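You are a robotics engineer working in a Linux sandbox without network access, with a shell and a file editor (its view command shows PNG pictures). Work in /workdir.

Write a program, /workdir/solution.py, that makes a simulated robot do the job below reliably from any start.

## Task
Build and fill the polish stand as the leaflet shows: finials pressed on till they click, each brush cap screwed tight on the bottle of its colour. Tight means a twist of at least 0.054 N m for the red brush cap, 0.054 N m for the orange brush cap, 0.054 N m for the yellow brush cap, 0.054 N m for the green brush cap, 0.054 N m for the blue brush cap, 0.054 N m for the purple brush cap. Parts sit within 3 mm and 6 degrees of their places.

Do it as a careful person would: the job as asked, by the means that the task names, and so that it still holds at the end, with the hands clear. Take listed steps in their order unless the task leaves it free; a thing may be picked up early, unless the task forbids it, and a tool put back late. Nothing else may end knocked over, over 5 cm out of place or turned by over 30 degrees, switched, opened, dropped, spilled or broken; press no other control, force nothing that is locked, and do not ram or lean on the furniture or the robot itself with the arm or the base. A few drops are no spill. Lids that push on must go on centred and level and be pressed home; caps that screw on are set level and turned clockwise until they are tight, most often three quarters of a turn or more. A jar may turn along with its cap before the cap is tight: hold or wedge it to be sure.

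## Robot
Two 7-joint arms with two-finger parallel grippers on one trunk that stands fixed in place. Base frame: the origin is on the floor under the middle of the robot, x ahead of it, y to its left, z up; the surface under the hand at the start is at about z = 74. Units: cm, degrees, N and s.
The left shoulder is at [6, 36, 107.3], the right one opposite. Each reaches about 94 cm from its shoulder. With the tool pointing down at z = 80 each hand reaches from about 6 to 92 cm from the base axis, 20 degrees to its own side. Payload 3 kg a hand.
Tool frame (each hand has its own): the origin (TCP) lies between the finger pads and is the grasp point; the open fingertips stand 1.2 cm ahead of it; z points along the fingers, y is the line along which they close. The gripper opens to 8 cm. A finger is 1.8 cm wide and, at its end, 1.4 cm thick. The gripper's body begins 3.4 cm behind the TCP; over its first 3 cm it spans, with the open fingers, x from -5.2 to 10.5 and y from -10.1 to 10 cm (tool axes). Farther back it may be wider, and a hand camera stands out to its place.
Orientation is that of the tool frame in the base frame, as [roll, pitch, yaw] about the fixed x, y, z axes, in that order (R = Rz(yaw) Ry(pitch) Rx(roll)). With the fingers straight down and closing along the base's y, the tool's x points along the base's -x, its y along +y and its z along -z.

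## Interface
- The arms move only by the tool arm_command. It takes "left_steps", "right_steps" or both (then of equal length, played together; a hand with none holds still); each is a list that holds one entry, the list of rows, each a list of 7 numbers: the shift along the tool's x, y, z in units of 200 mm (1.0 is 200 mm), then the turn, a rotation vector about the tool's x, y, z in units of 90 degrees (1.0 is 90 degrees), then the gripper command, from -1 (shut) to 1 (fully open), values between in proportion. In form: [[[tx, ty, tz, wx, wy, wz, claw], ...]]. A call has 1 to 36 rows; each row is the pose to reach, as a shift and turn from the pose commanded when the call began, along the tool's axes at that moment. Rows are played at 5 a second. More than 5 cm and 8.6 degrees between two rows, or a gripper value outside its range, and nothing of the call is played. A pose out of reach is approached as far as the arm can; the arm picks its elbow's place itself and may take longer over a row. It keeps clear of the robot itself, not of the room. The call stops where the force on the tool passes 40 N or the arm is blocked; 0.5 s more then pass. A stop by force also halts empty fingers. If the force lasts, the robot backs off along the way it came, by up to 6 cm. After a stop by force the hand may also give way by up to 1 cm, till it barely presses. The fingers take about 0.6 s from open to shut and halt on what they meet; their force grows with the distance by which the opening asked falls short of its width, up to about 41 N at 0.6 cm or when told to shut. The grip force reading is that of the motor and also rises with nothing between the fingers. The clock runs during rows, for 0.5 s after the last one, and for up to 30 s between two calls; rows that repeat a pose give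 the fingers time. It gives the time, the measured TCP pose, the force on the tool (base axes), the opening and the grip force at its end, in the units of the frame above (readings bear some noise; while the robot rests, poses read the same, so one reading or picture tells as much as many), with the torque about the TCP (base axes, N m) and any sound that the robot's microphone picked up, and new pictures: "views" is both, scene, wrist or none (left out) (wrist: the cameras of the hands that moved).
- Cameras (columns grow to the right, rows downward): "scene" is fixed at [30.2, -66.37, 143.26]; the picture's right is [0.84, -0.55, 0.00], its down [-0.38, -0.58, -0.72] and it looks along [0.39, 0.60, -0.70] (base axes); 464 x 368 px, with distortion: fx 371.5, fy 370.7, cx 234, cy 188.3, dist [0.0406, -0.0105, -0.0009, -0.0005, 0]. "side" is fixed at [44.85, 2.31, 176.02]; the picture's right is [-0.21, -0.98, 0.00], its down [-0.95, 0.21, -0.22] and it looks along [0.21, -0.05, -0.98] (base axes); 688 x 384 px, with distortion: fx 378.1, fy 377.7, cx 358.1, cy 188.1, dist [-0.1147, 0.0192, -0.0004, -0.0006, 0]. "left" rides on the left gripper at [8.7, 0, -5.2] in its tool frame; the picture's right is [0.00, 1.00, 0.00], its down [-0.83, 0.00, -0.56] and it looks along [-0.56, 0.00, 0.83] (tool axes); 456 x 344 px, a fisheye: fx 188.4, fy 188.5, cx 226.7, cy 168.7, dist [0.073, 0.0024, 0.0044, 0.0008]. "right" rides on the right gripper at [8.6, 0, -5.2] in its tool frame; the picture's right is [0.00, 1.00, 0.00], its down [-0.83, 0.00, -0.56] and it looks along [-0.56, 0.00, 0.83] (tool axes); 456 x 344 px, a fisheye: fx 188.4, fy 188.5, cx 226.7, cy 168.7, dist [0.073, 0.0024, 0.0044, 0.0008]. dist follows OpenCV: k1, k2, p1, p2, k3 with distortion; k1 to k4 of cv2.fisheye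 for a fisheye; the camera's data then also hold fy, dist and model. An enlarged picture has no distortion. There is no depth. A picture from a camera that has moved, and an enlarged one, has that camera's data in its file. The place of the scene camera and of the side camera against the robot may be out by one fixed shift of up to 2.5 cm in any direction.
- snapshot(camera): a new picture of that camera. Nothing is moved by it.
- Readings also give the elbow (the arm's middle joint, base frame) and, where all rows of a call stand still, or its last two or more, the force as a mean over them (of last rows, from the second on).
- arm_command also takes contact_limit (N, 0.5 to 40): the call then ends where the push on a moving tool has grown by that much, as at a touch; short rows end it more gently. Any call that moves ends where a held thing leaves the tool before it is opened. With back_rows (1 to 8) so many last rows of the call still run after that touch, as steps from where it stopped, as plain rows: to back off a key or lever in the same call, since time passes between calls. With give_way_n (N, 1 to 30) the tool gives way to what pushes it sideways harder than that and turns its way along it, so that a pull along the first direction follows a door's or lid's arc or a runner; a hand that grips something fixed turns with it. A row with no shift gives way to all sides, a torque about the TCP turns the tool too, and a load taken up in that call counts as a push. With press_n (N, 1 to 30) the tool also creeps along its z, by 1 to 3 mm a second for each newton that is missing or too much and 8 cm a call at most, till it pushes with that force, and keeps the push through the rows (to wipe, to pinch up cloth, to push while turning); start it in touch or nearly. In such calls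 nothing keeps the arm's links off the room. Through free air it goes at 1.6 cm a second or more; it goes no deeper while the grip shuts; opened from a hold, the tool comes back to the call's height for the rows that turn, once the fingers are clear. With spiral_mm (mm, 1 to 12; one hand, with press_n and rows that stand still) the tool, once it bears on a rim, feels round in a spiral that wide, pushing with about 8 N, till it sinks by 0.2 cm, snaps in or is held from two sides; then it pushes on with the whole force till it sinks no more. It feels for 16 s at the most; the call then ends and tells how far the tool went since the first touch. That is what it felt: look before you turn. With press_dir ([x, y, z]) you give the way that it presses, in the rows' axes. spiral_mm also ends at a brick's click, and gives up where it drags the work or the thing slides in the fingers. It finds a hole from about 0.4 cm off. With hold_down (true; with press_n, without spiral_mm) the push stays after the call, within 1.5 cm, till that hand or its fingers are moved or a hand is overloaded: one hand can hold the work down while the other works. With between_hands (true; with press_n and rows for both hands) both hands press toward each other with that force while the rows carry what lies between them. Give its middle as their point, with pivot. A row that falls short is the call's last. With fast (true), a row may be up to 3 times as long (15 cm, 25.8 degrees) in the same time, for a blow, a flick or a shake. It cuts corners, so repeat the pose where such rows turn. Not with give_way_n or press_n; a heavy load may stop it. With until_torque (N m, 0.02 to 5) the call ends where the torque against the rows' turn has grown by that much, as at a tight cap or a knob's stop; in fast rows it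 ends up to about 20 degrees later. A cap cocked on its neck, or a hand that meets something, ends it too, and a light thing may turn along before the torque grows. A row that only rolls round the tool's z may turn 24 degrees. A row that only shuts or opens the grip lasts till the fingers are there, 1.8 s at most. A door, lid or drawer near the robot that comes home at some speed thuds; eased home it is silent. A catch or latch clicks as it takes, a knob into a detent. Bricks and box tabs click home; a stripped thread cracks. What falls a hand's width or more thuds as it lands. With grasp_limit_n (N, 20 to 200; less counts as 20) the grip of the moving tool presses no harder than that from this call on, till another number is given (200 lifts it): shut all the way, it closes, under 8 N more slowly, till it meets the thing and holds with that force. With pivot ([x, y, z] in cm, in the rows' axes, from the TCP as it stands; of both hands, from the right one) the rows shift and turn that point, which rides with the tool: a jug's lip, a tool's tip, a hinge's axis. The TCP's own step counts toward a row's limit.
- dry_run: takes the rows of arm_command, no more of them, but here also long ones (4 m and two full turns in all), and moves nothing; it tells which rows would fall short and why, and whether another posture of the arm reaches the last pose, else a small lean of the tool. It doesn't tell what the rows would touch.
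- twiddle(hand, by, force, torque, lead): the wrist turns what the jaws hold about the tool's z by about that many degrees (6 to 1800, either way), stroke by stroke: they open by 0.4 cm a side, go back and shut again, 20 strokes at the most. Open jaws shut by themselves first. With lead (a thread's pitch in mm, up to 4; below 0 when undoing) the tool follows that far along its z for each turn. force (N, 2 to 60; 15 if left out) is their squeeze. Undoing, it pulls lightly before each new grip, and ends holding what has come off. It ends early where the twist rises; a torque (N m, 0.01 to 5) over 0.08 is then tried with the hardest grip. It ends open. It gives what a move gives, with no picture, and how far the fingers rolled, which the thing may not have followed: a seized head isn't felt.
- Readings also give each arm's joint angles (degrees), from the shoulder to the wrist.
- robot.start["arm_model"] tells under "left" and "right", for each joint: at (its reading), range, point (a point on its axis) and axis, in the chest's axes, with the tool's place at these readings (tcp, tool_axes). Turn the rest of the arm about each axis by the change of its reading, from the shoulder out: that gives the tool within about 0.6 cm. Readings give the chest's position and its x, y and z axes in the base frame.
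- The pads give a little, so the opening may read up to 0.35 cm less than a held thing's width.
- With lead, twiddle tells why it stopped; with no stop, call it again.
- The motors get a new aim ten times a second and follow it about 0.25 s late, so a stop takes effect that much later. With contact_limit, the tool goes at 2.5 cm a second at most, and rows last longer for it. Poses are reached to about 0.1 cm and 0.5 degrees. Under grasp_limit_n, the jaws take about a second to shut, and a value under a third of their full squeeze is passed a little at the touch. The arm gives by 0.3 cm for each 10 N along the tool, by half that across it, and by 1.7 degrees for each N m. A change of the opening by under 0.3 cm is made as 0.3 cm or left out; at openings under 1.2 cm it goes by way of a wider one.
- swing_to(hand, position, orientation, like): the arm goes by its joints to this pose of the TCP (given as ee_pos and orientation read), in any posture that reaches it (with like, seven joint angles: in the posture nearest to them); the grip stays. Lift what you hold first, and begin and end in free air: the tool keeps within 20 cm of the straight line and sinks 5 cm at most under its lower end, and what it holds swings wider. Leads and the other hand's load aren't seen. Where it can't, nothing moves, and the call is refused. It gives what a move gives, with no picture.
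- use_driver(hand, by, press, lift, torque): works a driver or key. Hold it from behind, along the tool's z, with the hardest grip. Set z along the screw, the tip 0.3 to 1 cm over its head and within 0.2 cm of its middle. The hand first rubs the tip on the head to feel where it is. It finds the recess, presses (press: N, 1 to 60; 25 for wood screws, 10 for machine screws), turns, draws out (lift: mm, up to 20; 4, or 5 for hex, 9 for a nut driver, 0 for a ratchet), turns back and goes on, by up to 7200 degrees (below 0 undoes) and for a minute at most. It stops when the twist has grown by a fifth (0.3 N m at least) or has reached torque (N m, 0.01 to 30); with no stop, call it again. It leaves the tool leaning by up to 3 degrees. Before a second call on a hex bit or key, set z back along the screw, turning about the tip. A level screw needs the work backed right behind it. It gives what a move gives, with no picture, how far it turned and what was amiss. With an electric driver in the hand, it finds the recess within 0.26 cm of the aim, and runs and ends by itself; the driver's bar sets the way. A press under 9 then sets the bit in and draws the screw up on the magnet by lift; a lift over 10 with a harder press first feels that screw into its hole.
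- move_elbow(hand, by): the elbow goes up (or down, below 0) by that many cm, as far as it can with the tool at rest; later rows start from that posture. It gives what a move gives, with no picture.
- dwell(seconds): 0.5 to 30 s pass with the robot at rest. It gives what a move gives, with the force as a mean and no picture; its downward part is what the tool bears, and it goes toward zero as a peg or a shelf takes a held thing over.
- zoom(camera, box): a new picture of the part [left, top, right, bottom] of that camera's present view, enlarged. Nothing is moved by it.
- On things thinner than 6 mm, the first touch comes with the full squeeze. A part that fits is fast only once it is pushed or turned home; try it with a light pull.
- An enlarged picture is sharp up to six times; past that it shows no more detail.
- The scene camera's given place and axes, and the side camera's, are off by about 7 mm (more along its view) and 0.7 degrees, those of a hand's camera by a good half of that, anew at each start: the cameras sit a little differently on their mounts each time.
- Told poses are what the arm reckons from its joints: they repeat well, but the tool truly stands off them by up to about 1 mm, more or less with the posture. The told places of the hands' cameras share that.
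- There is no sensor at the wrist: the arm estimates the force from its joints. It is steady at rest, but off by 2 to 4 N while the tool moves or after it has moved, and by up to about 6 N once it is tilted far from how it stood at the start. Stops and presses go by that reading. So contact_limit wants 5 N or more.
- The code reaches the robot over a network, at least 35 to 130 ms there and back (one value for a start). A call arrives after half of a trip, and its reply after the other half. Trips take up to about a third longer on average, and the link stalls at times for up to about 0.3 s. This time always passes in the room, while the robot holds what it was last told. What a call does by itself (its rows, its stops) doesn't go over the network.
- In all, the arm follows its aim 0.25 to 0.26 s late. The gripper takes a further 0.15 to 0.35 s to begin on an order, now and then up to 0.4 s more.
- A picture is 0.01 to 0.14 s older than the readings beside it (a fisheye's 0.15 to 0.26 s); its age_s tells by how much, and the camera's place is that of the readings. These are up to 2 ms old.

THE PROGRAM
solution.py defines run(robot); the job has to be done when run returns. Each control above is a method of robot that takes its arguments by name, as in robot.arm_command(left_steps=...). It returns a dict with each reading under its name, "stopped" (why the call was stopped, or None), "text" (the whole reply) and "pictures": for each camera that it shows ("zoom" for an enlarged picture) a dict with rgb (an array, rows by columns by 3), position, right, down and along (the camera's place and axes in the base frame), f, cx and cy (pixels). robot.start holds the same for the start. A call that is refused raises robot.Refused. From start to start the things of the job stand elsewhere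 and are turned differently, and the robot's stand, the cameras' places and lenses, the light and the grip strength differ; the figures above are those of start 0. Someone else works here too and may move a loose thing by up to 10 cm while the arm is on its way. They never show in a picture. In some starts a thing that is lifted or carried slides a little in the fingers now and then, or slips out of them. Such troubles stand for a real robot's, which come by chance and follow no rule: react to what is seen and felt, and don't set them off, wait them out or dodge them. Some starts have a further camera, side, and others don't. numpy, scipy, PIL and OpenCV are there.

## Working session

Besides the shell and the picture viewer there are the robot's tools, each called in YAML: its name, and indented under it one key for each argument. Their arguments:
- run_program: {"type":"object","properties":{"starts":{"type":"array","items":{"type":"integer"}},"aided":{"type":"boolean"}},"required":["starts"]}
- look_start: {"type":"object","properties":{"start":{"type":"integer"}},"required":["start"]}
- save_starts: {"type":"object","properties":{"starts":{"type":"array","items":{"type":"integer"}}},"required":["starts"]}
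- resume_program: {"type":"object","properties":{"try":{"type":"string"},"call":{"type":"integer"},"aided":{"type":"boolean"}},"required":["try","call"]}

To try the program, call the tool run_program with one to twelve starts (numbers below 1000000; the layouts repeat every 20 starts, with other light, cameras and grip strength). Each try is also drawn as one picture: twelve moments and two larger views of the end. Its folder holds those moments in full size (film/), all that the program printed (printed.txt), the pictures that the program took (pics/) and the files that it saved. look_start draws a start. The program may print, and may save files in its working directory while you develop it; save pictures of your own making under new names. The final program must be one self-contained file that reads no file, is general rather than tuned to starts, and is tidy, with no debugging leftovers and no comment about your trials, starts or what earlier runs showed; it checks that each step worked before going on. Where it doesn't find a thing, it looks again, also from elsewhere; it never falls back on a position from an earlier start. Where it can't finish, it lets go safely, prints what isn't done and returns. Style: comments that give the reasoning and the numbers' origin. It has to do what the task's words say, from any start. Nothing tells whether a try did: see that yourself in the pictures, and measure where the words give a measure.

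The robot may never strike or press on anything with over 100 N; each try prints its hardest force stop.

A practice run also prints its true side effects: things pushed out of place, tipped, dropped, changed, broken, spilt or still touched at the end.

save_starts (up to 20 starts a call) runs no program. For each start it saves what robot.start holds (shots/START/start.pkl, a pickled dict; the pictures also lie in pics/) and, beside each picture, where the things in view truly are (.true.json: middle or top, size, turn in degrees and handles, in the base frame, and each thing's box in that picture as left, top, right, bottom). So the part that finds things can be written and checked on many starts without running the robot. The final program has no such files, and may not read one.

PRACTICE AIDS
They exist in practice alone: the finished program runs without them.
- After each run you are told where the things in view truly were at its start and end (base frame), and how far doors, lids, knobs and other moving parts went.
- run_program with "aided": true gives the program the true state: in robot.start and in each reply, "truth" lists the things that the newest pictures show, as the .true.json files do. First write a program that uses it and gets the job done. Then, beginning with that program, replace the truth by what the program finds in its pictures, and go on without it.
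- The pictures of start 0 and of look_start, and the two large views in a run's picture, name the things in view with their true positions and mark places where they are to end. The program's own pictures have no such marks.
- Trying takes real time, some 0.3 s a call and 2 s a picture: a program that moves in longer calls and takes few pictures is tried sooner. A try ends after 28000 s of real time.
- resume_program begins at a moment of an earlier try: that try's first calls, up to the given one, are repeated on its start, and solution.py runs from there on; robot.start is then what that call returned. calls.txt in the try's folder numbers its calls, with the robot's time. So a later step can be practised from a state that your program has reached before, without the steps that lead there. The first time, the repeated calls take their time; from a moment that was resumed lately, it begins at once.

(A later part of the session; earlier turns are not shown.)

```bash
cd /workdir && wc -l src/*.py && cat src/i_job.py
```

```text
    70 src/a_geometry.py
   155 src/b_shapes.py
   104 src/c_parts.py
   159 src/d_vision.py
   202 src/e_search.py
   303 src/f_arm.py
   102 src/g_plan.py
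   294 src/h_scene.py
   345 src/i_job.py
   186 src/j_steps.py
  1920 total
# ----------------------------------------------------------------------------------------------
# Taking things and setting them down.
# ----------------------------------------------------------------------------------------------


class Place(collections.namedtuple("Place", "base seat depth")):
    """Where a thing is to go: its base (None for the table), its pose on that, and how far it has
    to be lowered from the first touch."""

    @property
    def T(self):
        return self.seat if self.base is None else self.base.T @ self.seat

    def tool(self, arm, height):
        """The tool pose that holds the arm's load this high over its seat."""
        return shift(z=height) @ self.T @ inv(arm.grip)

    def misfit(self, thing):
        """How far the worst corner of a thing is over or under its seat."""
        return abs(thing.corners() - thing.corners(self.T))[:, 2].max()


SEATED = 0.3  # the task's 3 mm


class Hands(Scene):

    def obstacles(self, thing):
        return Obstacles([other for other in self.things if other is not thing])

    def stand(self):
        """The parts that make up the stand's frame so far."""
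        return [self.slab] + [t for t in self.riders(self.slab) if t.kind in ("riser", "bar")]

    def confirm(self, arm, thing):
        """Looks whether a thing is where it is thought to be, and measures it there."""
        views = [arm.look(thing.corners(), 25)]
        evidence, T = weigh(views, thing, self.things, near(thing, thing.T))
        note("confirm", thing.name, evidence, vec(inv(thing.T) @ T))
        if evidence < PRESENT:
            thing.tried.clear()  # no grasp is to blame
            raise Missing(thing)
        root = self.root(thing)
        self.move_to(root, T @ inv(thing.T) @ root.T)
        self.measure(arm, views, [thing])

    def approach(self, arm, thing, grasp):
        """Brings the open fingers round a thing, after a last look at it from just above."""
        self.use(arm).set_gap(grasp.width + OPEN_BY)
        aside = shift(0, -14, 7) if thing is self.sign else np.eye(4)  # seen edge on, it shows too little
        arm.travel(arm.within_reach(shift(z=6) @ thing.T @ aside @ grasp.pose), self.things)
        self.confirm(arm, thing)
        arm.go(shift(z=3.5) @ thing.T @ grasp.pose, 1.0, rest=0, contact_limit=10)
        arm.go(thing.T @ grasp.pose, 0.4, rest=2, contact_limit=10)

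    def grab(self, arm, thing, grasp):
        arm.set_gap(0)
        if abs(arm.gap - grasp.width) > min(0.4, grasp.width / 2):
            raise Missing(thing, "is not between the fingers")

    def pick(self, thing, move):
        arm, grasp = move.arm, move.grasp
        note("plan", thing.name, move.arm.side, vec(move.grasp.pose), move.cost)
        thing.tried[arm, move.index] += 1
        self.approach(arm, thing, grasp)
        self.grab(arm, thing, grasp)
        # While it still stands on its base its height is known, which makes this the best moment
        # to measure how it lies in the fingers.
        self.measure(arm, [arm.look(thing.corners())], [thing])
        arm.held, arm.grip, thing.base = thing, inv(arm.tool) @ thing.T, None
        note("grip", vec(arm.grip @ grasp.pose))
        arm.go(shift(z=5.5) @ arm.sag @ arm.aim, 0.8)  # that clears a bottle, known or not

    def look_at_load(self, arm, also=()):
        """Takes pictures of the load and follows it if it has slid between the pads. The sign is
        edge on to its own hand's camera, so the other hand looks as well."""
        thing = arm.held
        views = [arm.look([*thing.corners(), *also])]
        tool, things = views[0].tool, self.things
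        if thing is self.sign:
            views.append(self.other(arm).look(thing.corners(), 25))
            things.append(types.SimpleNamespace(T=tool, shape=views[0].hand))  # it hides a part
        T = slid_to(views, thing, things, tool, arm.grip)
        if T is not None:
            arm.grip, thing.T = inv(tool) @ T, T
        return views[0]

    def aim_at(self, arm, place):
        """Measures the load and the place in the same pictures, so that the camera's own errors
        fall out of the difference."""
        thing, views, bases = arm.held, [], []
        if place.base is not None:
            bases = [place.base]
            if place.base not in (self.rack, self.holder):
                bases = list(dict.fromkeys(self.stand() + bases))
            views = [arm.look(bases[0].corners())]
            if thing is self.riser and len(views[0].edges(self.slab, self.things)[0]) < 40:
                arm.go(shift(x=-6) @ arm.tool, rest=3)  # it hides the slab, so a look past its side
                views = [arm.look(self.slab.corners())]
        mouth = grid((-1.5, 1.5), (-1.5, 1.5), place.depth + thing.shape.corners()[..., 2].min())
        views.append(self.look_at_load(arm, apply(place.T, mouth)))
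        if bases:
            self.measure(arm, views, bases, (0.5, 0.3, 0.2))
        support = self.measure(arm, views, bases + [thing] * (thing is not self.sign))
        if bases and share_found({base: support[base] for base in bases}) < 0.55:  # 0.75 and up is usual
            raise Missing(bases[0])

    def lower(self, arm, place):
        """Lowers the load into its place: gently at the rim, more firmly once it is guided. The
        parts have under 0.1 cm of play, so now and then one has to feel its way off a rim."""
        def height(tool):
            return (tool @ arm.grip - place.T)[2, 3]

        arm.go(place.tool(arm, place.depth + 0.4), 0.3, rest=2)
        note("hover", vec(inv(place.T) @ arm.held.T))
        for goal, step, limit in ((max(place.depth - 0.6, 0), 0.1, 8), (0, 0.25, 18)):
            if height(arm.tool) > goal + 0.15:
                aim = arm.sag @ arm.aim
                arm.line(shift(z=goal - height(aim)) @ aim, step, contact_limit=limit)
            if place.depth and height(arm.tool) > goal + SEATED:
                note("rim", vec(inv(place.T) @ arm.held.T))
                arm.feel()
        note("deep", vec(inv(place.T) @ arm.held.T))

    def slot_in(self, arm, place):
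        """The slot is only 0.1 wider and longer than the sign, which also hides it. So the corner
        under the hand goes in first, well inside the slot's length; it is drawn against the
        slot's end, and then the other corner is let down."""
        grasp = inv(arm.grip)

        def tool(depth, inward, lean):
            return place.T @ shift(0, across, place.depth - depth) @ on_corner(grasp, lean, inward) @ grasp

        for across in (0, -0.07, 0.07, -0.14, 0.14, -0.21, 0.21):
            arm.go(tool(-0.6, 0.8, 7), 0.3, rest=2)
            stopped = arm.line(tool(0.8, 0.8, 7), 0.12, contact_limit=8)
            note("peck", across, vec(inv(tool(0.8, 0.8, 7) @ arm.grip) @ arm.held.T), stopped)
            if arm.tool[2, 3] < tool(0.5, 0.8, 7)[2, 3]:
                # Drawing 0.6 too far keeps the corner at the end; the sign gives way in the pads.
                # Turning back 2.2 degrees too far then makes up for that at the hand's height.
                arm.go(tool(0.8, -0.6, 7), 0.2)
                for lean in (5, 3, 1, -1, -2.2):
                    arm.go(tool(0.8, -0.6, lean), 0.15, rest=0)
                note("level", vec(inv(place.T) @ arm.held.T))
                arm.line(tool(place.depth, -0.6, -2.2), 0.15, rest=2, contact_limit=10)
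                note("down", vec(inv(place.T) @ arm.held.T))
                break

    def watch(self, arm, place):
        """Sets a hand where it sees the face of the sign at a place: over the caps, but under the
        other hand, and with 4 cm to spare for that arm's moves."""
        obstacles = Obstacles(self.things)
        for distance, tilt, angle in itertools.product((32, 40, 50), (25, 38, 10), (30, 45, 60)):
            T = arm.facing(apply(place.T, 12 * Z), distance, yaw_of(place.T) + 90 - angle * arm.sign, tilt)
            if hand_cost(arm, T, arm.gap, obstacles) < 3 and arm.room(T, obstacles, arm.gap) > 2.9:
                if arm.can_reach([T, shift(y=-4 * arm.sign) @ T]):
                    return arm.travel(T, self.things)

    def suited(self, arm, place):
        """The place with its seat turned as suits the hand that holds the load, or None."""
        obstacles = self.obstacles(arm.held)
        places = [place._replace(seat=place.seat @ turn(angle * Z)) for angle in arm.held.shape.turns]
        # The load never lies in the fingers quite as planned, hence the slack.
        costs = [hand_cost(arm, place.tool(arm, 0), arm.gap + LET_GO_BY, obstacles, 0.2) for place in places]
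        return next((places[k] for k in np.argsort(costs)
                     if costs[k] < math.inf and self.feasible(arm, [places[k].tool(arm, 0)])), None)

    def put(self, arm, place):
        """Brings the load to its place and lets it go there, once it is seen to be down."""
        thing = self.use(arm).held
        for _ in range(3):
            place = self.suited(arm, place)
            if place is None:
                raise Setback(f"the {thing.name} cannot be set down as it is held")
            arm.travel(place.tool(arm, place.depth + 1.5), self.things)
            if thing is self.sign:
                self.watch(self.other(arm), place)
            self.aim_at(arm, place)
            if thing is self.sign:
                self.slot_in(arm, place)
            else:
                self.lower(arm, place)
            if thing.kind in LONG and thing.T[2, 3] - place.T[2, 3] < 0.7:
                self.look_at_load(arm)  # with one end held up, it may only have swung in the pads
            note("misfit", place.misfit(thing))
            if place.misfit(thing) < SEATED + 0.1:
                arm.held, thing.T, thing.base = None, place.T, place.base
                return self.let_go(arm)
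            arm.go(shift(z=place.depth + 1.5 - thing.T[2, 3] + place.T[2, 3]) @ arm.tool, 0.4, rest=3)
        raise Setback(f"the {thing.name} does not go in")

    def let_go(self, arm):
        arm.held = None
        arm.set_gap(arm.gap + LET_GO_BY)
        arm.go(shift(z=5) @ arm.sag @ arm.aim, 1.0, rest=3)

    def is_seated(self, views, thing, T):
        """Whether a thing shows at this pose on the stand. Its hole or post leaves it no way
        sideways, so that what offset there is tells its height."""
        def rising(trial):
            return Freedom(T, (0.04, 0.04, 0.5, 0.3, 1.0, 0.3), [trial])

        evidence, seen = weigh(views, thing, self.things, [T], rising, (0.3, 0.2, 0.12))
        note("seated", thing.name, evidence, vec(inv(T) @ seen))
        offsets = thing.corners(seen) - thing.corners(T)
        return evidence > PRESENT and max(abs(offsets[:, 2]).max(), norm(offsets.mean(0))) < SEATED

    def check_seat(self, arm, thing):
        views = [arm.look(thing.corners(), 40)]
        self.measure(arm, views, [t for t in self.stand() if t is not thing], (0.3, 0.2, 0.12, 0.08))
        return self.is_seated(views, thing, thing.T)

    def free_spots(self, thing, radius):
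        """Places on the table with this much room round them, the handiest first."""
        obstacles = self.obstacles(thing)
        spots = [shift(x, y, TABLE) @ turn(90 * Z) for x, y in grid(spread(42, 78, 4), spread(-52, 40, 4))]
        return [Place(None, T, 0) for T in sorted(spots, key=lambda T: norm(T[:2, 3] - (54, 0)))
                if np.linalg.norm(obstacles.cloud[:, :2] - T[:2, 3], axis=1).min() > radius
                and obstacles.room(thing.shape, shift(z=6) @ T @ shift(z=-3 * (thing.kind != "cap"))) > 2.9]

    def spare_spots(self, thing):
        """Where a thing can be left upright for a while, the handiest first."""
        if thing is self.sign:
            return [Place(self.holder, shift(z=HOLDER_FLOOR), HOLDER_HEIGHT - HOLDER_FLOOR)]
        if thing.kind != "cap":
            return self.free_spots(thing, 6)[:8] + self.free_spots(thing, 14)[:4]
        caps = [cap for cap in self.things if cap.kind == "cap" and cap is not thing]
        holes = [Place(self.rack, shift(RACK_PITCH * (k - 2.5), 0, RACK_HEIGHT), STEM) for k in range(6)]
        return [hole for hole in holes
                if self.rack.T is not None and all(norm((hole.T - cap.T)[:3, 3]) > 2 for cap in caps)]

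    def feasible(self, arm, tools):
        """Whether the arm gets to these poses, coming from above and leaving that way."""
        if math.inf in map(arm.strain, tools):
            return False
        if all(T[2, 2] < -0.85 for T in tools):  # within 30 degrees of upright, strain is right
            return True
        return self.use(arm).can_reach([shift(z=z) @ T for T in tools for z in (6, 0, 6)])

    def plan(self, thing, start, end):
        """The easiest move that takes a thing from one pose to another, or None."""
        options = moves(self.arms, thing, start, end, self.things)
        return next((move for move in options if self.feasible(move.arm, move.tools)), None)

    def fetch(self, thing, place):
        """Takes a thing into a hand that can bring it to its place. Gives that arm."""
        if thing.base is self.holder:
            return self.pull_out(thing, place)
        for _ in range(4):
            move = self.plan(thing, thing.T, place.T)
            if move:
                self.pick(thing, move)
                return move.arm
            if not (self.relay(thing, place) or self.lay_out(thing, place) or self.rake(thing, place)):
                break
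        raise Setback(f"neither hand can bring the {thing.name} to its place")

    def relay(self, thing, place):
        """Takes a thing to a spot from which a hand can bring it on. Tells whether there is one."""
        options = []
        for spot in self.spare_spots(thing):
            first = self.plan(thing, thing.T, spot.T)
            second = first and self.plan(thing, spot.T, place.T)
            if second:
                options.append((first.cost + second.cost, first, spot))
        if options:
            _, move, spot = min(options, key=lambda option: option[0])
            note("relay", thing.name, move.arm.side, vec(spot.seat))
            self.pick(thing, move)
            self.put(move.arm, spot)
        return bool(options)

    def lay_out(self, thing, place):
        """To stand a fallen thing up, the hand has to lean far over from the side of its top. Where
        there is no room for that, it is first laid elsewhere. Tells whether that was of any use."""
        if thing.T[2, 2] > 0.95:
            return False
        for spot, yaw in itertools.product(self.free_spots(thing, 14)[:12:3], (90, 45, 135, 0, 180)):
            spot = spot._replace(seat=spot.seat @ turn(yaw * Z) @ on_side(thing))
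            move = self.plan(thing, thing.T, spot.T)
            if move and any(self.plan(thing, spot.T, goal.T) for goal in [place] + self.spare_spots(thing)[-3:]):
                note("lay out", thing.name, move.arm.side, vec(spot.seat))
                self.pick(thing, move)
                self.put(move.arm, spot)
                return True
        return False

    def rake(self, thing, place):
        """Draws a thing aside with the shut fingertips, where the hand, which is 20 cm wide, has no
        room to grasp it. Tells whether that was of any use."""
        obstacles, middle = self.obstacles(thing), thing.corners().mean(0)
        is_long = thing.kind in LONG
        for pull, heading in itertools.product(range(2, 9), (90, -90) if is_long else range(0, 360, 30)):
            way = pose(middle) @ turn((yaw_of(thing.T) + heading) * Z)
            along, back, bottom, top = way[:3, 0], *apply(inv(way), thing.corners())[:, (0, 2, 2)].T
            if any(obstacles.room(thing.shape, pose(k * along + Z) @ thing.T) < 0.5 for k in range(1, pull + 1)):
                continue
            end = pose(pull * along) @ thing.T
            for (yaw, half), tilt, arm in itertools.product(((180, 0.9), (0, 0.9), (90, 1.45), (-90, 1.45)), (0, 12, 25), self.arms):
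                tip = shift(back.min() - half - 0.1, 0, max(bottom.min() + 0.5, top.max() - 1.3))
                tools = [way @ shift(x) @ tip @ tool_down(yaw, tilt) @ shift(z=-1.2) for x in (-0.6, pull)]
                if sum(hand_cost(arm, T, 0, obstacles) for T in tools) < math.inf:
                    if not self.plan(thing, end, place.T if is_long else end):
                        break
                    note("rake", arm.side, pull, heading, yaw, tilt)
                    self.approach(arm, thing, Grasp(inv(thing.T) @ tools[0], -OPEN_BY, 0))
                    arm.go(tools[1], 0.4, rest=2, contact_limit=15)
                    thing.T = end
                    self.let_go(arm)
                    return True
        return False

    def pull_out(self, sign, place):
        """Takes the sign out of its holder. The fingers have to lie along its faces, which leaves
        a far sign out of reach. But a hand that leans toward the robot reaches farther, the more so
        with its fingers wide open: the far one tips the sign and its light holder toward the hand.
        The holder settles back as the sign comes out."""
        def leaning(lean):
            short = min(SIGN_HELD * math.sin(math.radians(lean)), 3.2)  # open fingers span 4 each way
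            met = sign.T @ shift(z=SIGN_HELD) @ turn(lean * X) @ shift(0, -short, -SIGN_HELD)
            for move in moves(self.arms, sign, met, place.T, self.things):
                yield move.cost + 2 * (lean > 0), lean, short, move

        for _, lean, short, move in heapq.merge(*map(leaning, range(0, 37, 3))):
            in_slot = [place.T @ on_corner(move.grasp.pose, angle) @ move.grasp.pose for angle in (8, -4)]
            if self.feasible(move.arm, move.tools + in_slot):
                break
        else:
            raise Setback("neither hand can bring the sign to its place")
        arm, grasp = move.arm, move.grasp
        note("plan", arm.side, lean, vec(grasp.pose), move.cost)
        sign.tried[arm, move.index] += 1
        self.approach(arm, sign, Grasp(inv(sign.T) @ move.tools[0], grasp.width + 2 * short, 0))
        edge = shift(0, -self.holder.shape.halves[0, 1], -HOLDER_FLOOR)
        for angle in range(lean + 1):  # no further than it takes to keep it within reach
            tipped = sign.T @ edge @ turn(angle * X) @ inv(edge)
            if arm.strain(tipped @ grasp.pose) <= arm.strain(move.tools[0]):
                break
        arm.go(tipped @ grasp.pose, 0.3)
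        for gap in np.arange(arm.gap - 1, 1.2, -1):  # by steps, so that it is not flung over
            arm.set_gap(gap)
        self.grab(arm, sign, grasp)
        arm.held, arm.grip, sign.base = sign, inv(grasp.pose), None
        arm.go(tipped @ shift(z=5.5) @ grasp.pose, 0.4)
        return arm
```

```bash
cd /workdir && cat src/j_steps.py
```

```text
# ----------------------------------------------------------------------------------------------
# The job.
# ----------------------------------------------------------------------------------------------

CAP_RESTS, CAP_TIGHT = 4.08, 3.63  # the height of a cap's rim over its bottle's foot
TWIST = 0.14  # N m; 0.054 is asked for, and the wrist's reading wavers by up to 0.06
LEAD = 3  # mm a turn: a cap sinks by 0.45 cm in the turn and a half that it takes
ATTEMPTS = 8


class Job(Hands):

    def steps(self):
        """The leaflet's steps in their order: each part and its place. A place is worked out only
        when its turn has come, since a bar may have gone on either way round."""
        slab, (front_bar, back_bar) = self.slab, self.bars
        yield self.riser, Place(slab, shift(0, POST_Y, SLAB_HEIGHT), POST_TOP - SLAB_HEIGHT)
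        yield front_bar, Place(slab, shift(0, PIN_Y, SLAB_HEIGHT), PIN_TOP - SLAB_HEIGHT)
        level = SLAB_HEIGHT + RISER_HEIGHT
        yield back_bar, Place(slab, shift(0, POST_Y, level), POST_TOP - level)
        level += BAR_HEIGHT + 0.1  # a finial comes to rest 0.1 short of its click
        for finial, x in zip(self.finials, (-POST_X, POST_X)):
            yield finial, Place(slab, shift(x, POST_Y, level), POST_TOP - level)
        for bar, row in ((back_bar, BACK_ROW), (front_bar, FRONT_ROW)):
            for colour, x in zip(row, (-WELL_PITCH, 0, WELL_PITCH)):
                yield self.bottles[colour], Place(bar, shift(x * np.sign(bar.T[:3, 0] @ slab.T[:3, 0])), BAR_HEIGHT)
        # The front row first: a hand that turns there would strike the caps of the back row.
        for colour in ("orange", "red", "yellow", "green", "purple", "blue"):
            yield self.caps[colour], Place(self.bottles[colour], shift(z=CAP_RESTS), NECK_TOP + STEM - CAP_RESTS)
        yield self.sign, Place(slab, shift(0, SLOT_Y, SLAB_HEIGHT - SLOT_DEPTH), SLOT_DEPTH)

    def upright_over(self, thing, grasp, gap):
        """The arm that best stands over a round thing like this, and the grasp turned for it."""
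        obstacles = self.obstacles(thing)
        options = []
        for arm in self.arms:
            spin, cost = best_spin(arm, thing, thing.T, grasp, gap, obstacles)
            options.append((cost + norm((arm.tool - thing.T)[:2, 3]) / 100, arm, spin @ grasp))
        cost, arm, grasp = min(options, key=lambda option: option[0])
        if cost == math.inf:
            raise Setback(f"no hand can stand upright over the {thing.name}")
        return self.use(arm), grasp

    def press_home(self, finial):
        """Presses a finial down with the shut fingertips till it clicks, which takes about 15 N.
        The arm gives way by about 0.5 cm for each 10 N, so each step adds about 4 N. It also
        creeps sideways, which would jam the finial on its post, so each step takes that back."""
        def clicked():
            return sum(arm.clicks for arm in self.arms) > self.finials.index(finial)

        arm, grasp = self.upright_over(finial, shift(z=FINIAL_HEIGHT + 1.2) @ DOWN, 0)
        touch, back = finial.T @ grasp, np.zeros(2)
        arm.travel(shift(z=3) @ touch, self.things)
        arm.set_gap(0)
        for depth in np.arange(-0.2, 2.5, 0.2):
            if clicked() or arm.force[2] > 32:
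                break
            arm.line(shift(*back, -depth) @ touch, 0.3)
            back += 0.8 * (touch - arm.tool)[:2, 3]
        arm.go(shift(z=5) @ touch, 0.8)
        if not clicked():
            raise Setback("the finial did not click")
        finial.T = shift(z=-0.1) @ finial.T

    def tighten(self, cap):
        """Screws down a cap that rests on its bottle's thread. The square well holds the bottle."""
        grasp = min(grasps("cap"), key=lambda g: g.cost)
        arm, turned = self.upright_over(cap, grasp.pose, grasp.width + OPEN_BY)
        self.approach(arm, cap, grasp._replace(pose=turned))
        for _ in range(4):  # the last go proves the one before: a tight cap turns no more
            stopped = arm.twiddle(by=720, torque=TWIST, lead=LEAD)
            tight = "twist" in (stopped or "") and arm.reading["fingers rolled"] < 25
            if tight:
                break
        cap.T = cap.base.T @ shift(z=CAP_TIGHT)
        self.let_go(arm)
        if not tight:
            raise Setback(f"the {cap.name} is not tight")
        if not self.check_seat(arm, cap):
            # It has bound part way, so it is cocked: undone, it settles level on the thread.
            self.approach(arm, cap, grasp._replace(pose=inv(cap.T) @ shift(z=-4.8) @ arm.tool))
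            arm.twiddle(by=-720, lead=-LEAD)
            cap.T = cap.base.T @ shift(z=CAP_RESTS)
            raise Setback(f"the {cap.name} did not run down its thread")

    def install(self, thing, place):
        """One step of the leaflet, taken up from wherever the last attempt has left it."""
        if thing.base is not place.base:
            arm = next((arm for arm in self.arms if arm.held), None) or self.fetch(thing, place)
            self.put(arm, place)
            if thing is self.sign:
                arm = self.use(self.other(arm))
                self.watch(arm, place)
            if not self.check_seat(arm, thing):
                thing.base = None
                raise Missing(thing, "does not sit in its place")
        if thing.kind == "finial":
            self.press_home(thing)
        elif thing.kind == "cap":
            self.tighten(thing)

    def set_aside(self, arm):
        """Gets rid of a load: upright on a spare spot if it can, else gently as it hangs."""
        thing = arm.held
        spot = next((spot for spot in self.spare_spots(thing) if self.suited(arm, spot)), None)
        if spot:
            try:
                return self.put(arm, spot)
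            except Setback as setback:
                print(f"Setting the {thing.name} aside: {setback}.")
        if self.use(arm).held:
            middle = thing.corners().mean(0)
            radius = np.linalg.norm(thing.corners() - middle, axis=1).max() + 5
            free = min(self.free_spots(thing, radius) or self.free_spots(thing, 0),
                       key=lambda spot: norm((spot.T[:3, 3] - middle)[:2]))
            arm.travel(shift(*(free.T[:3, 3] - middle)[:2], TABLE + 4 - thing.corners()[:, 2].min()) @ arm.tool, self.things)
            arm.line(shift(z=-6) @ arm.tool, 0.2, contact_limit=6)
            self.let_go(arm)
        raise Missing(thing, "had to be put down")

    def recover(self, thing, place, setback):
        """Gets the hands clear after a setback and finds out how things stand now."""
        for arm in self.arms:
            if arm.tool[2, 3] < TABLE + 24:
                if not arm.held:
                    arm.set_gap(arm.gap + LET_GO_BY)
                arm.line(shift(z=4) @ arm.tool, 0.6, rest=3, contact_limit=15)
            if arm.held and not isinstance(setback, Missing):
                if arm.held is self.sign:
                    return  # it stands nowhere but in a slot, so it is best kept in the hand
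                self.set_aside(arm)
        lost = setback.thing if isinstance(setback, Missing) else thing

        def found(views):
            if lost is thing and thing.base is None and self.is_seated(views, thing, place.T):
                thing.T, thing.base = place.T, place.base  # it fell into its place
                return True
            return self.find_in(views, lost) if lost.T is None else self.relocate(views, lost)

        views = self.hunt(lost, found)
        note("found", lost.name, vec(lost.T))
        for other in self.things:  # what else is loose may have been moved too
            if other.base is None and other.kind in ("riser", "bar", "bottle", "finial") and other is not thing:
                if 0 < weigh(views, other, self.things, [other.T])[0] < PRESENT:
                    note("also", other.name, self.relocate(views, other), vec(other.T))

    def persist(self, thing, place):
        """Does a step, looking again and trying anew after each setback."""
        setback = Missing(thing) if thing.T is None else None
        for _ in range(ATTEMPTS):
            try:
                if setback:
                    self.recover(thing, place, setback)
                return self.install(thing, place)
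            except Setback as new:
                print(f"Setback at the {thing.name}: {new}.")
                setback = new
        raise setback

    def withdraw(self):
        """Leaves both hands empty and well above the table."""
        for arm in self.arms:
            with contextlib.suppress(Setback):
                if arm.held:
                    self.set_aside(arm)
            with contextlib.suppress(Setback):
                if arm.held:  # there is no way to a free spot: down till it rests on something
                    arm.line(shift(z=TABLE - arm.tool[2, 3]) @ arm.tool, 0.3, contact_limit=6)
                    self.let_go(arm)
            with contextlib.suppress(Setback):
                arm.line(arm.within_reach(shift(z=max(0, TABLE + 32 - arm.tool[2, 3])) @ arm.tool), 2.0)


def run(robot):
    job = Job(robot)
    done = []
    try:
        job.survey()
        for thing, place in job.steps():
            job.persist(thing, place)
            done.append(thing)
        print("The stand is built and filled.")
    except Setback as setback:
        parts = [job.riser, *job.bars, *job.finials, *job.bottles.values(), *job.caps.values(), job.sign]
        print(f"Giving up: {setback}. Not done: {', '.join(p.name for p in parts if p not in done)}.")
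    job.withdraw()
```

```bash
cd /workdir && cat src/g_plan.py
```

```text
# ----------------------------------------------------------------------------------------------
# Choosing grasps.
# ----------------------------------------------------------------------------------------------

Grasp = collections.namedtuple("Grasp", "pose width cost")  # the tool's pose in the thing's frame
Move = collections.namedtuple("Move", "arm grasp cost index tools")  # tools: the poses at both ends
OPEN_BY = 1.2  # the fingers come down this much wider than the thing
LET_GO_BY = 0.7
SIGN_HELD = SIGN_HEIGHT - 1.1  # the pads then just cover the corner


def grasps(kind):
    """The ways to hold a kind of thing, apart from those that its symmetry repeats.

    Each puts a point of the pads, 0.4 ahead of the TCP, at a point of the thing, with the hand
    tilted about the line along which the fingers close, which lengthens the reach.
    """
    def ways(point, yaw, width, tilts, best_tilt=0, cost=0.0):
        return [Grasp(pose(point) @ tool_down(yaw, tilt) @ shift(z=-0.4), width,
                      cost + (abs(tilt - best_tilt) / 40) ** 2) for tilt in tilts]

    def fallen(heights, length, width):
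        """Steep grasps, so far off the axis that the fingertips clear what the thing lies on. In a
        tight spot it is taken by top and foot, or just by its upper side."""
        for z, tilt, sign in itertools.product(heights, (35, 45, 55, 65, 90), (-1, 1)):
            tip = 0.8 * math.sin(math.radians(tilt)) + 0.9 * math.cos(math.radians(tilt))
            yield from ways((-sign * max(0, tip + 0.3 - width / 2), 0, z), 0, width, [sign * tilt], sign * tilt, 3)
        for yaw, span, out in ((0, length, 0.4), (90, width, 0.4), (90, width, width / 2 - 0.2)):
            for way in [way for flip in (0, 180) for way in ways(out * Z, yaw + flip, span, (-30, -15, 0, 15, 30), 0, 3 + out)]:
                yield way._replace(pose=shift(z=length / 2) @ turn(90 * X) @ way.pose)

    upright = (-45, -30, -15, 0, 15, 25, 35, 45, 55)
    if kind == "riser":
        # Leaning back lets the camera see the riser's end, which tells if it slides along.
        return [g for x in (-1, -2.5, 1) for g in ways((x, 0, 2.2), 0, 4.6, (-20, -10, 0, 15), -20, abs(x + 1) / 4)]
    if kind == "bar":
        # With the fingers in two wells, nothing sticks out at the sides, where there is no room.
        web = WELL_PITCH - 2 * WELL_HALF
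        return ([g for x in (-3, 3) for g in ways((x, 0, 1.1), 90, web, (0, 10), 0)]
                + ways((-1, 0, 1.3), 0, 4.6, (-20, 0), -20, 2))
    if kind == "sign":
        # By an upper corner, leaning outward along the sign, with the camera on either side.
        tilts = spread(-60, 15, 7.5)
        return [g for x, yaw in ((5.9, 0), (-5.9, 180)) for flip in (1, -1)
                for g in ways((x, 0, SIGN_HELD), yaw + 90 - 90 * flip, 0.4, flip * tilts, -25 * flip)]
    if kind == "finial":
        return [*(g for z in (1.1, 1.3, 1.45) for g in ways((0, 0, z), 0, 1.6, upright, 0, 2 * (z - 1.1))),
                *fallen((1.1, 1.45), FINIAL_HEIGHT, 1.6)]
    if kind == "bottle":
        # A high grip takes the hand over the caps in the rack; the round neck allows any turn.
        return [*(g for z in (2.8, 3.2, 3.6) for g in ways((0, 0, z), 0, 2.6, upright, 0, 4 * (z - 2.8) ** 2)),
                *(g for yaw in range(0, 90, 15) for g in ways((0, 0, 4.6), yaw, 1.2, (0, 15, 25), 0, 8)),
                *fallen((2.0, 2.8, 3.2), NECK_TOP, 2.6)]
    return [*ways((0, 0, 2.3), 0, 1.75, upright), *fallen((1.5, 2.3), CAP_HEIGHT, 1.75)]


def on_corner(grasp, lean, inward=0.0):
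    """The sign, in its own frame, set on the corner that lies under the hand and shifted inward."""
    end = math.copysign(1, grasp[0, 3])
    return shift(end * (SIGN_HALF - inward)) @ turn(end * lean * Y) @ shift(-end * SIGN_HALF)


def hand_cost(arm, T, gap, obstacles, slack=0.0):
    """How awkward it is to have the hand here and to come and go by the way straight up, for
    which its fingers should close along a level line."""
    if T[2, 2] > -0.2 or abs(T[2, 1]) > 0.6:
        return math.inf
    cost = arm.strain(T) + arm.strain(shift(z=6) @ T) + (T[2, 1] / 0.175) ** 2
    if cost < math.inf:
        room = slack + min(arm.room(shift(z=z) @ T, obstacles, gap) for z in (0, 3))
        cost += math.inf if room < 0.15 else 0.25 / min(room, 1.5)
    return cost


def best_spin(arm, thing, T, grasp, gap, obstacles):
    """Of the turns that leave a thing at pose T looking the same, the one that suits the hand
    best, and its cost."""
    spins = [turn(angle * Z) for angle in thing.shape.turns]
    costs = [hand_cost(arm, T @ spin @ grasp, gap, obstacles) for spin in spins]
    return spins[int(np.argmin(costs))], min(costs)


def moves(arms, thing, start, end, things):
    """The ways for the arms to take a thing from one pose to another, the easiest first. A grasp
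    that has been tried on it before gives way to a fresh one."""
    obstacles = Obstacles([other for other in things if other is not thing])
    ends = ((start, OPEN_BY), (end, LET_GO_BY))
    queue = [(grasp.cost + 0.5 * thing.tried[arm, index], index, arm.side, arm, grasp, [])
             for arm in arms for index, grasp in enumerate(grasps(thing.kind))]
    heapq.heapify(queue)
    while queue:  # costs only grow, so the two ends need be weighed only for the front runner
        cost, index, side, arm, grasp, spins = heapq.heappop(queue)
        if len(spins) == len(ends):
            tools = [T @ spin @ grasp.pose for (T, _), spin in zip(ends, spins)]
            yield Move(arm, grasp._replace(pose=spins[0] @ grasp.pose), cost, index, tools)
        else:
            T, opening = ends[len(spins)]
            spin, extra = best_spin(arm, thing, T, grasp.pose, grasp.width + opening, obstacles)
            if extra < math.inf:
                heapq.heappush(queue, (cost + extra, index, side, arm, grasp, spins + [spin]))
```

```bash
cd /workdir && cat src/f_arm.py
```

```text
# ----------------------------------------------------------------------------------------------
# Moving an arm.
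# ----------------------------------------------------------------------------------------------

DOWN = pose(rotation=np.diag([-1.0, 1.0, -1.0]))  # fingers down, camera toward the robot

WIDE = (112, 14, 342, 250)  # the part of a hand's picture that its body leaves free
CAMERA_AT = (8.65, 0, -5.15)  # a hand's camera in the tool frame, from the task sheet

# From the arm's model: the wrist's middle lies 20.7 behind the TCP and 8.8 toward the shoulder,
# and can get 71.9 from the shoulder. The last joint turns 164 either way from its middle, and the
# one before it bends back by 33 at most. The limits here leave a margin.
WRIST_BACK, WRIST_ASIDE, STRETCH, ROLL, BEND = 20.7, 8.8, 71.2, 152.0, -22.0
UPPER_ARM, FOREARM, CRANK = 32.7, 39.3, 12.1  # the forearm's axis is off its length by the crank


class Setback(Exception):
    """A step did not go as planned; it is worth looking again and trying anew."""


class Missing(Setback):
    """A thing is not where it was thought to be."""

    def __init__(self, thing, how="is not where it was"):
        super().__init__(f"the {thing.name} {how}")
        self.thing = thing


def tool_down(yaw=0.0, tilt=0.0):
    """A tool orientation; a tilt above 0 points the fingers away from the camera's side."""
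    return turn(yaw * Z) @ turn(-tilt * Y) @ DOWN


def yaw_of(T):
    return math.degrees(math.atan2(T[1, 0], T[0, 0]))


def lean_of(axis):
    """The least turn, as a rotation vector, that takes z to this direction."""
    return unit(np.cross(Z, axis)) * math.degrees(math.acos(np.clip(axis[2], -1, 1)))


class Obstacles:
    """What a hand has to keep clear of: these things and the table."""

    def __init__(self, things):
        self.cloud = np.vstack([np.zeros((0, 3))] + [apply(t.T, t.shape.cloud()) for t in things])
        self.faces = np.vstack([np.zeros((0, 5, 3))] + [[FACES @ t.T[:3, :3].T] * len(t.shape.halves) for t in things])
        self.halves = np.vstack([np.zeros((0, 5))] + [t.shape.halves for t in things])
        centres = np.vstack([np.zeros((0, 3))] + [apply(t.T, t.shape.centres) for t in things])
        self.middles = (self.faces * centres[:, None]).sum(2)

    def room(self, shape, T):
        """The gap, up to 3 cm, between a shape at pose T and the nearest obstacle."""
        corners = shape.corners().reshape(-1, 3)
        cloud = apply(inv(T), self.cloud)
        cloud = cloud[((cloud > corners.min(0) - 3) & (cloud < corners.max(0) + 3)).all(1)]
        corners = apply(T, corners)
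        to_solids = (abs(self.faces @ corners.T - self.middles[..., None]) - self.halves[..., None]).max(1)
        return min(shape.distances(cloud).min(initial=3), to_solids.min(initial=3), corners[:, 2].min() - TABLE)


class Arm:
    """One arm with its gripper and camera. Poses that it takes and gives are true ones: sag, the
    arm's own error as last seen in a picture, is put on and taken off here."""

    def __init__(self, robot, side):
        self.robot, self.side, self.sign = robot, side, 1 if side == "left" else -1
        self.shoulder = robot.start["chest position"] + np.array([6.0, 36.0 * self.sign, 0.0])
        self.reading, self.sag = robot.start, np.eye(4)
        self.aim = self.told  # rows count from the pose last commanded, not from the one reached
        self.claw = 1.0
        self.lens = robot.start["pictures"][side]
        self.mount = pose(CAMERA_AT, (inv(self.told) @ camera_pose(self.lens))[:3, :3])
        self.error = np.eye(4)
        self.table = None  # the table's colour in this camera
        self.held = self.grip = None  # the thing in the fingers, and its pose in the tool frame
        self.clicks = 0

    @property
    def told(self):
        angles = self.reading[self.side + "_orientation"]
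        return pose(self.reading[self.side + "_ee_pos"], Rotation.from_euler("xyz", angles, degrees=True).as_matrix())

    @property
    def tool(self):
        return self.sag @ self.told

    @property
    def gap(self):
        return self.reading[self.side + "_finger_gap"]

    @property
    def force(self):
        return np.array(self.reading[self.side + "_contact_force"])

    def wrist(self, T):
        """Where the wrist's middle is for this pose, and how far the last joint is off its middle."""
        along, span = T[:3, 2], T[:3, 3] - self.shoulder
        outward = unit(span - (span @ along) * along)
        roll = math.degrees(math.atan2(np.cross(outward, T[:3, 0]) @ along, -outward @ T[:3, 0]))
        return T[:3, 3] - WRIST_BACK * along - WRIST_ASIDE * outward, wrap(roll + 45 * self.sign)

    def strain(self, T):
        """0 for an easy pose, more toward the ends of the arm's range, infinite beyond them."""
        wrist, roll = self.wrist(T)
        span = wrist - self.shoulder
        stretch = norm(span)
        if stretch > STRETCH or abs(roll) > ROLL:
            return math.inf
        # With the elbow up, the forearm slopes down; the hand can point but little above its line.
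        cosine = (FOREARM ** 2 + stretch ** 2 - UPPER_ARM ** 2) / (2 * FOREARM * stretch)
        slope = math.atan2(-T[2, 2], T[:2, 2] @ unit(span[:2])) + math.asin(span[2] / stretch)
        if math.degrees(slope - math.acos(cosine)) - CRANK < BEND:
            return math.inf
        return max(0, stretch - 67) ** 2 / 8 + (roll / 130) ** 4

    def within_reach(self, T):
        """The pose, drawn toward the shoulder as far as the arm's length asks."""
        span = self.wrist(T)[0] - self.shoulder
        return pose(-unit(span * [1, 1, 0]) * 1.05 * max(0, norm(span) - STRETCH)) @ T

    def room(self, T, obstacles, gap, load=None):
        """The gap between the obstacles and the hand, the forearm and the load. The forearm is taken
        as a row of balls; pictures show that it ends in a fork that stands out 13 cm to one side."""
        wrist = self.wrist(T)[0]
        back = unit(self.shoulder - wrist)
        fork = wrist + 7 * self.sign * unit(np.cross(back, T[:3, 2]))
        room = obstacles.room(hand_shape(round(gap, 1)), T)
        for centre, radius in ((wrist, 8), (wrist + 10 * back, 7), (wrist + 20 * back, 7), (fork, 6), (fork + 10 * back, 6)):
            nearest = np.linalg.norm(obstacles.cloud - centre, axis=1).min(initial=centre[2] - TABLE)
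            room = min(room, nearest - radius)
        return min(room, obstacles.room(load.shape, T @ self.grip)) if load else room

    def path(self, start, end, step=4.0):
        """Poses from start to end. Turning about the vertical and leaning are blended apart, so
        that a load stays upright and the last joint does not go round by its stop."""
        ends = []
        for T in (start, end):
            lean = lean_of(-T[:3, 2])
            yaw = yaw_of(turn(-lean) @ T @ DOWN)
            span = T[:3, 3] - self.shoulder
            middle = math.degrees(math.atan2(span[1], span[0])) - 45 * self.sign
            ends.append(np.r_[T[:3, 3], middle + wrap(yaw - middle), apply(turn(-yaw * Z), lean)])
        change = ends[1] - ends[0]
        count = max(1, math.ceil(max(norm(change[:3]) / step, (abs(change[3]) + norm(change[4:])) / 8)))
        return [pose(p[:3]) @ turn(p[3] * Z) @ turn(p[4:]) @ DOWN
                for p in ends[0] + np.outer(np.arange(1, count + 1) / count, change)]

    def call(self, control, **arguments):
        try:
            self.reading = getattr(self.robot, control)(**arguments)
        except self.robot.Refused as refusal:
            self.aim = self.told
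            raise Setback(f"a call was refused: {refusal}") from refusal
        self.clicks += "snap" in self.reading["text"]
        if self.held:
            self.held.T = self.tool @ self.grip
            if self.gap < 0.2 or "left the tool" in self.reading["text"]:  # the sign reads 0.36
                thing, self.held, self.aim = self.held, None, self.told
                thing.T = shift(z=TABLE - thing.T[2, 3]) @ thing.T
                raise Missing(thing, "has slipped out of the fingers")
        return self.reading["stopped"]

    def rows(self, poses):
        """The poses as the robot wants them: steps from the present aim in its own units."""
        rows, last = [], np.zeros(3)
        for step in inv(self.sag @ self.aim) @ np.array(poses):
            vector = turn_of(step)  # past half a circle it has to go on counting, not jump back
            last = min(vector, vector - 360 * unit(vector), key=lambda v: norm(v - last))
            rows.append([*map(float, step[:3, 3] / 20), *map(float, last / 90), self.claw])
        return {self.side + "_steps": [rows]}

    def can_reach(self, poses):
        """Asks the robot whether it could go through these poses. Where the tool comes into line
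        with the forearm, the joints' stops depend on the way there, which strain knows nothing of."""
        way = []
        for start, end in zip([self.sag @ self.aim] + poses, poses):
            way += [self.within_reach(P) for P in self.path(start, end, 8)[3:-1:4]] + [end]
        try:
            return "fall short" not in self.robot.dry_run(**self.rows(way))["text"]
        except self.robot.Refused:
            return False

    def follow(self, poses, **options):
        """Plays the poses as rows. Gives the reason if the robot stopped on the way."""
        for first in range(0, len(poses), 20):  # 20 rows turn by less than half a circle
            part = poses[first:first + 20]
            rows, self.aim = self.rows(part), inv(self.sag) @ part[-1]
            stopped = self.call("arm_command", **rows, **options)
            if not stopped and "out of reach" in self.reading["text"]:
                stopped = "out of reach"
            if stopped:
                self.aim = self.told
                return stopped
        return None

    def line(self, T, step=3.0, rest=1, **options):
        """Goes straight to a pose; the rows of rest let the arm, which lags, catch up."""
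        return self.follow(self.path(self.sag @ self.aim, T, step) + [T] * rest, **options)

    def go(self, T, step=3.0, **options):
        """As line, where nothing should be met."""
        stopped = self.line(T, step, **options)
        if stopped:
            raise Setback(f"the {self.side} hand was stopped: {stopped}")

    def route(self, T, obstacles):
        """The legs of a way to a pose over whatever stands between, no higher than it takes to
        clear that by 1.5 cm, or failing that by 0.3 cm."""
        def room(P):
            return self.room(self.within_reach(P), obstacles, self.gap, self.held)

        start = self.sag @ self.aim
        at_ends = min(room(start), room(T))
        at_ends -= 0.05 + 0.25 * abs(at_ends)
        routes = [[start, T]] + [
            [start, *(self.within_reach(shift(z=max(start[2, 3], T[2, 3]) + rise - end[2, 3]) @ end)
                      for end in (start, T)), T] for rise in (0, 2, 4, 7, 10, 14, 18, 23, 28)]
        short = norm(start[:3, 3] - T[:3, 3]) < 3
        for margin, route in itertools.product((1.5, 0.3), routes):
            # Only the way up and the way down may pass as near to things as the two ends lie.
            upright = min(margin, at_ends)
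            margins = [upright, margin, upright] if len(route) > 2 else [upright if short else margin]
            legs = list(zip(route, route[1:]))
            if all(room(P) >= least for leg, least in zip(legs, margins) for P in self.path(*leg, 1.5)):
                return [leg for leg in legs if not np.allclose(*leg, atol=0.01)]
        raise Setback(f"no free way for the {self.side} hand")

    def travel(self, T, things):
        """Goes to a pose by a way that is free of these things."""
        legs = self.route(T, Obstacles([thing for thing in things if thing is not self.held]))
        for leg in legs:
            poses = [self.within_reach(P) for P in self.path(*leg)]
            stopped = self.follow(poses + poses[-1:] * (3 if leg is legs[-1] else 0))
            if stopped:
                raise Setback(f"the {self.side} hand was stopped: {stopped}")
        # At rest in free air the arm is within 0.1 of its aim, unless a stop has muddled that.
        if norm((self.told - self.aim)[:3, 3]) > 0.17:
            note("resync", (self.told - self.aim)[:3, 3])
            self.aim = self.told

    @property
    def wound(self):
        """With the upper arm upright, the first and third joints share an axis, and they can wind
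        up against each other till one is at its stop."""
        x, y, _ = self.told[:3, 3] - self.shoulder
        return abs(self.reading[self.side + "_joint angles"][0] + self.sign * math.degrees(math.atan2(y, x))) > 70

    def park(self, things):
        """Goes to its own side of the table. The upper arm is nearly upright there, so the joints
        can be unwound with hardly a move of the hand."""
        aside = shift(57, 62 * self.sign, TABLE + 31) @ tool_down()
        if norm(self.tool[:3, 3] - aside[:3, 3]) > 2:
            self.travel(aside, things)
        if self.wound:
            note("unwind", self.side, np.array(self.reading[self.side + "_joint angles"]))
            with contextlib.suppress(Setback):
                self.call("swing_to", hand=self.side, position=self.reading[self.side + "_ee_pos"],
                          orientation=self.reading[self.side + "_orientation"],
                          like=self.robot.start[self.side + "_joint angles"])
            self.aim = self.told
            note("unwound", np.array(self.reading[self.side + "_joint angles"]))

    def set_gap(self, gap, **options):
        """Opens or shuts the fingers; such a row lasts till they are there."""
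        self.claw = float(np.clip(gap / 4 - 1, -1, 1))
        return self.follow([self.sag @ self.aim] * 2, **options)

    def feel(self):
        """Rubs the load round on the rim that it rests on till it sinks in."""
        down = [float(v) for v in -self.tool[2, :3]]
        self.follow([self.sag @ self.aim] * 2, press_n=8, press_dir=down, spiral_mm=3)
        self.aim = self.told

    def twiddle(self, **how):
        """Turns what lies between the fingers. Gives the reason if it stopped early."""
        stopped = self.call("twiddle", hand=self.side, **how)
        self.aim, self.claw = self.told, self.gap / 4 - 1
        return stopped

    def picture(self, box):
        picture = self.robot.zoom(camera=self.side, box=[float(b) for b in box])["pictures"]["zoom"]
        return View(picture, self, self.gap)

    def look(self, points, margin=12):
        """An enlarged picture that holds these points, as far as the fisheye sees them."""
        x, y, z = apply(inv(self.tool @ self.mount @ self.error), np.reshape(points, (-1, 3))).T
        angle = np.minimum(np.arctan2(np.hypot(x, y), z), 1.3)
        radius = angle * (1 + self.lens["dist"][0] * angle ** 2) * self.lens["f"]
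        pixels = unit(np.c_[x, y]) * radius[:, None] + (self.lens["cx"], self.lens["cy"])
        size = np.array([self.lens["rgb"].shape[1], WIDE[3] + 25])
        low, high = np.clip(pixels.min(0) - margin, 0, size), np.clip(pixels.max(0) + margin, 0, size)
        half = np.clip((high - low).max() / 2, 40, size / 2)  # under 40, enlarging adds no detail
        middle = np.clip((low + high) / 2, half, size - half)
        return self.picture([*(middle - half), *(middle + half)])

    def facing(self, point, distance, yaw, tilt):
        """The tool pose from which the camera looks at a point from this far off."""
        T = tool_down(yaw, tilt)
        return pose(point - apply(T @ self.mount, distance * Z)) @ T
```

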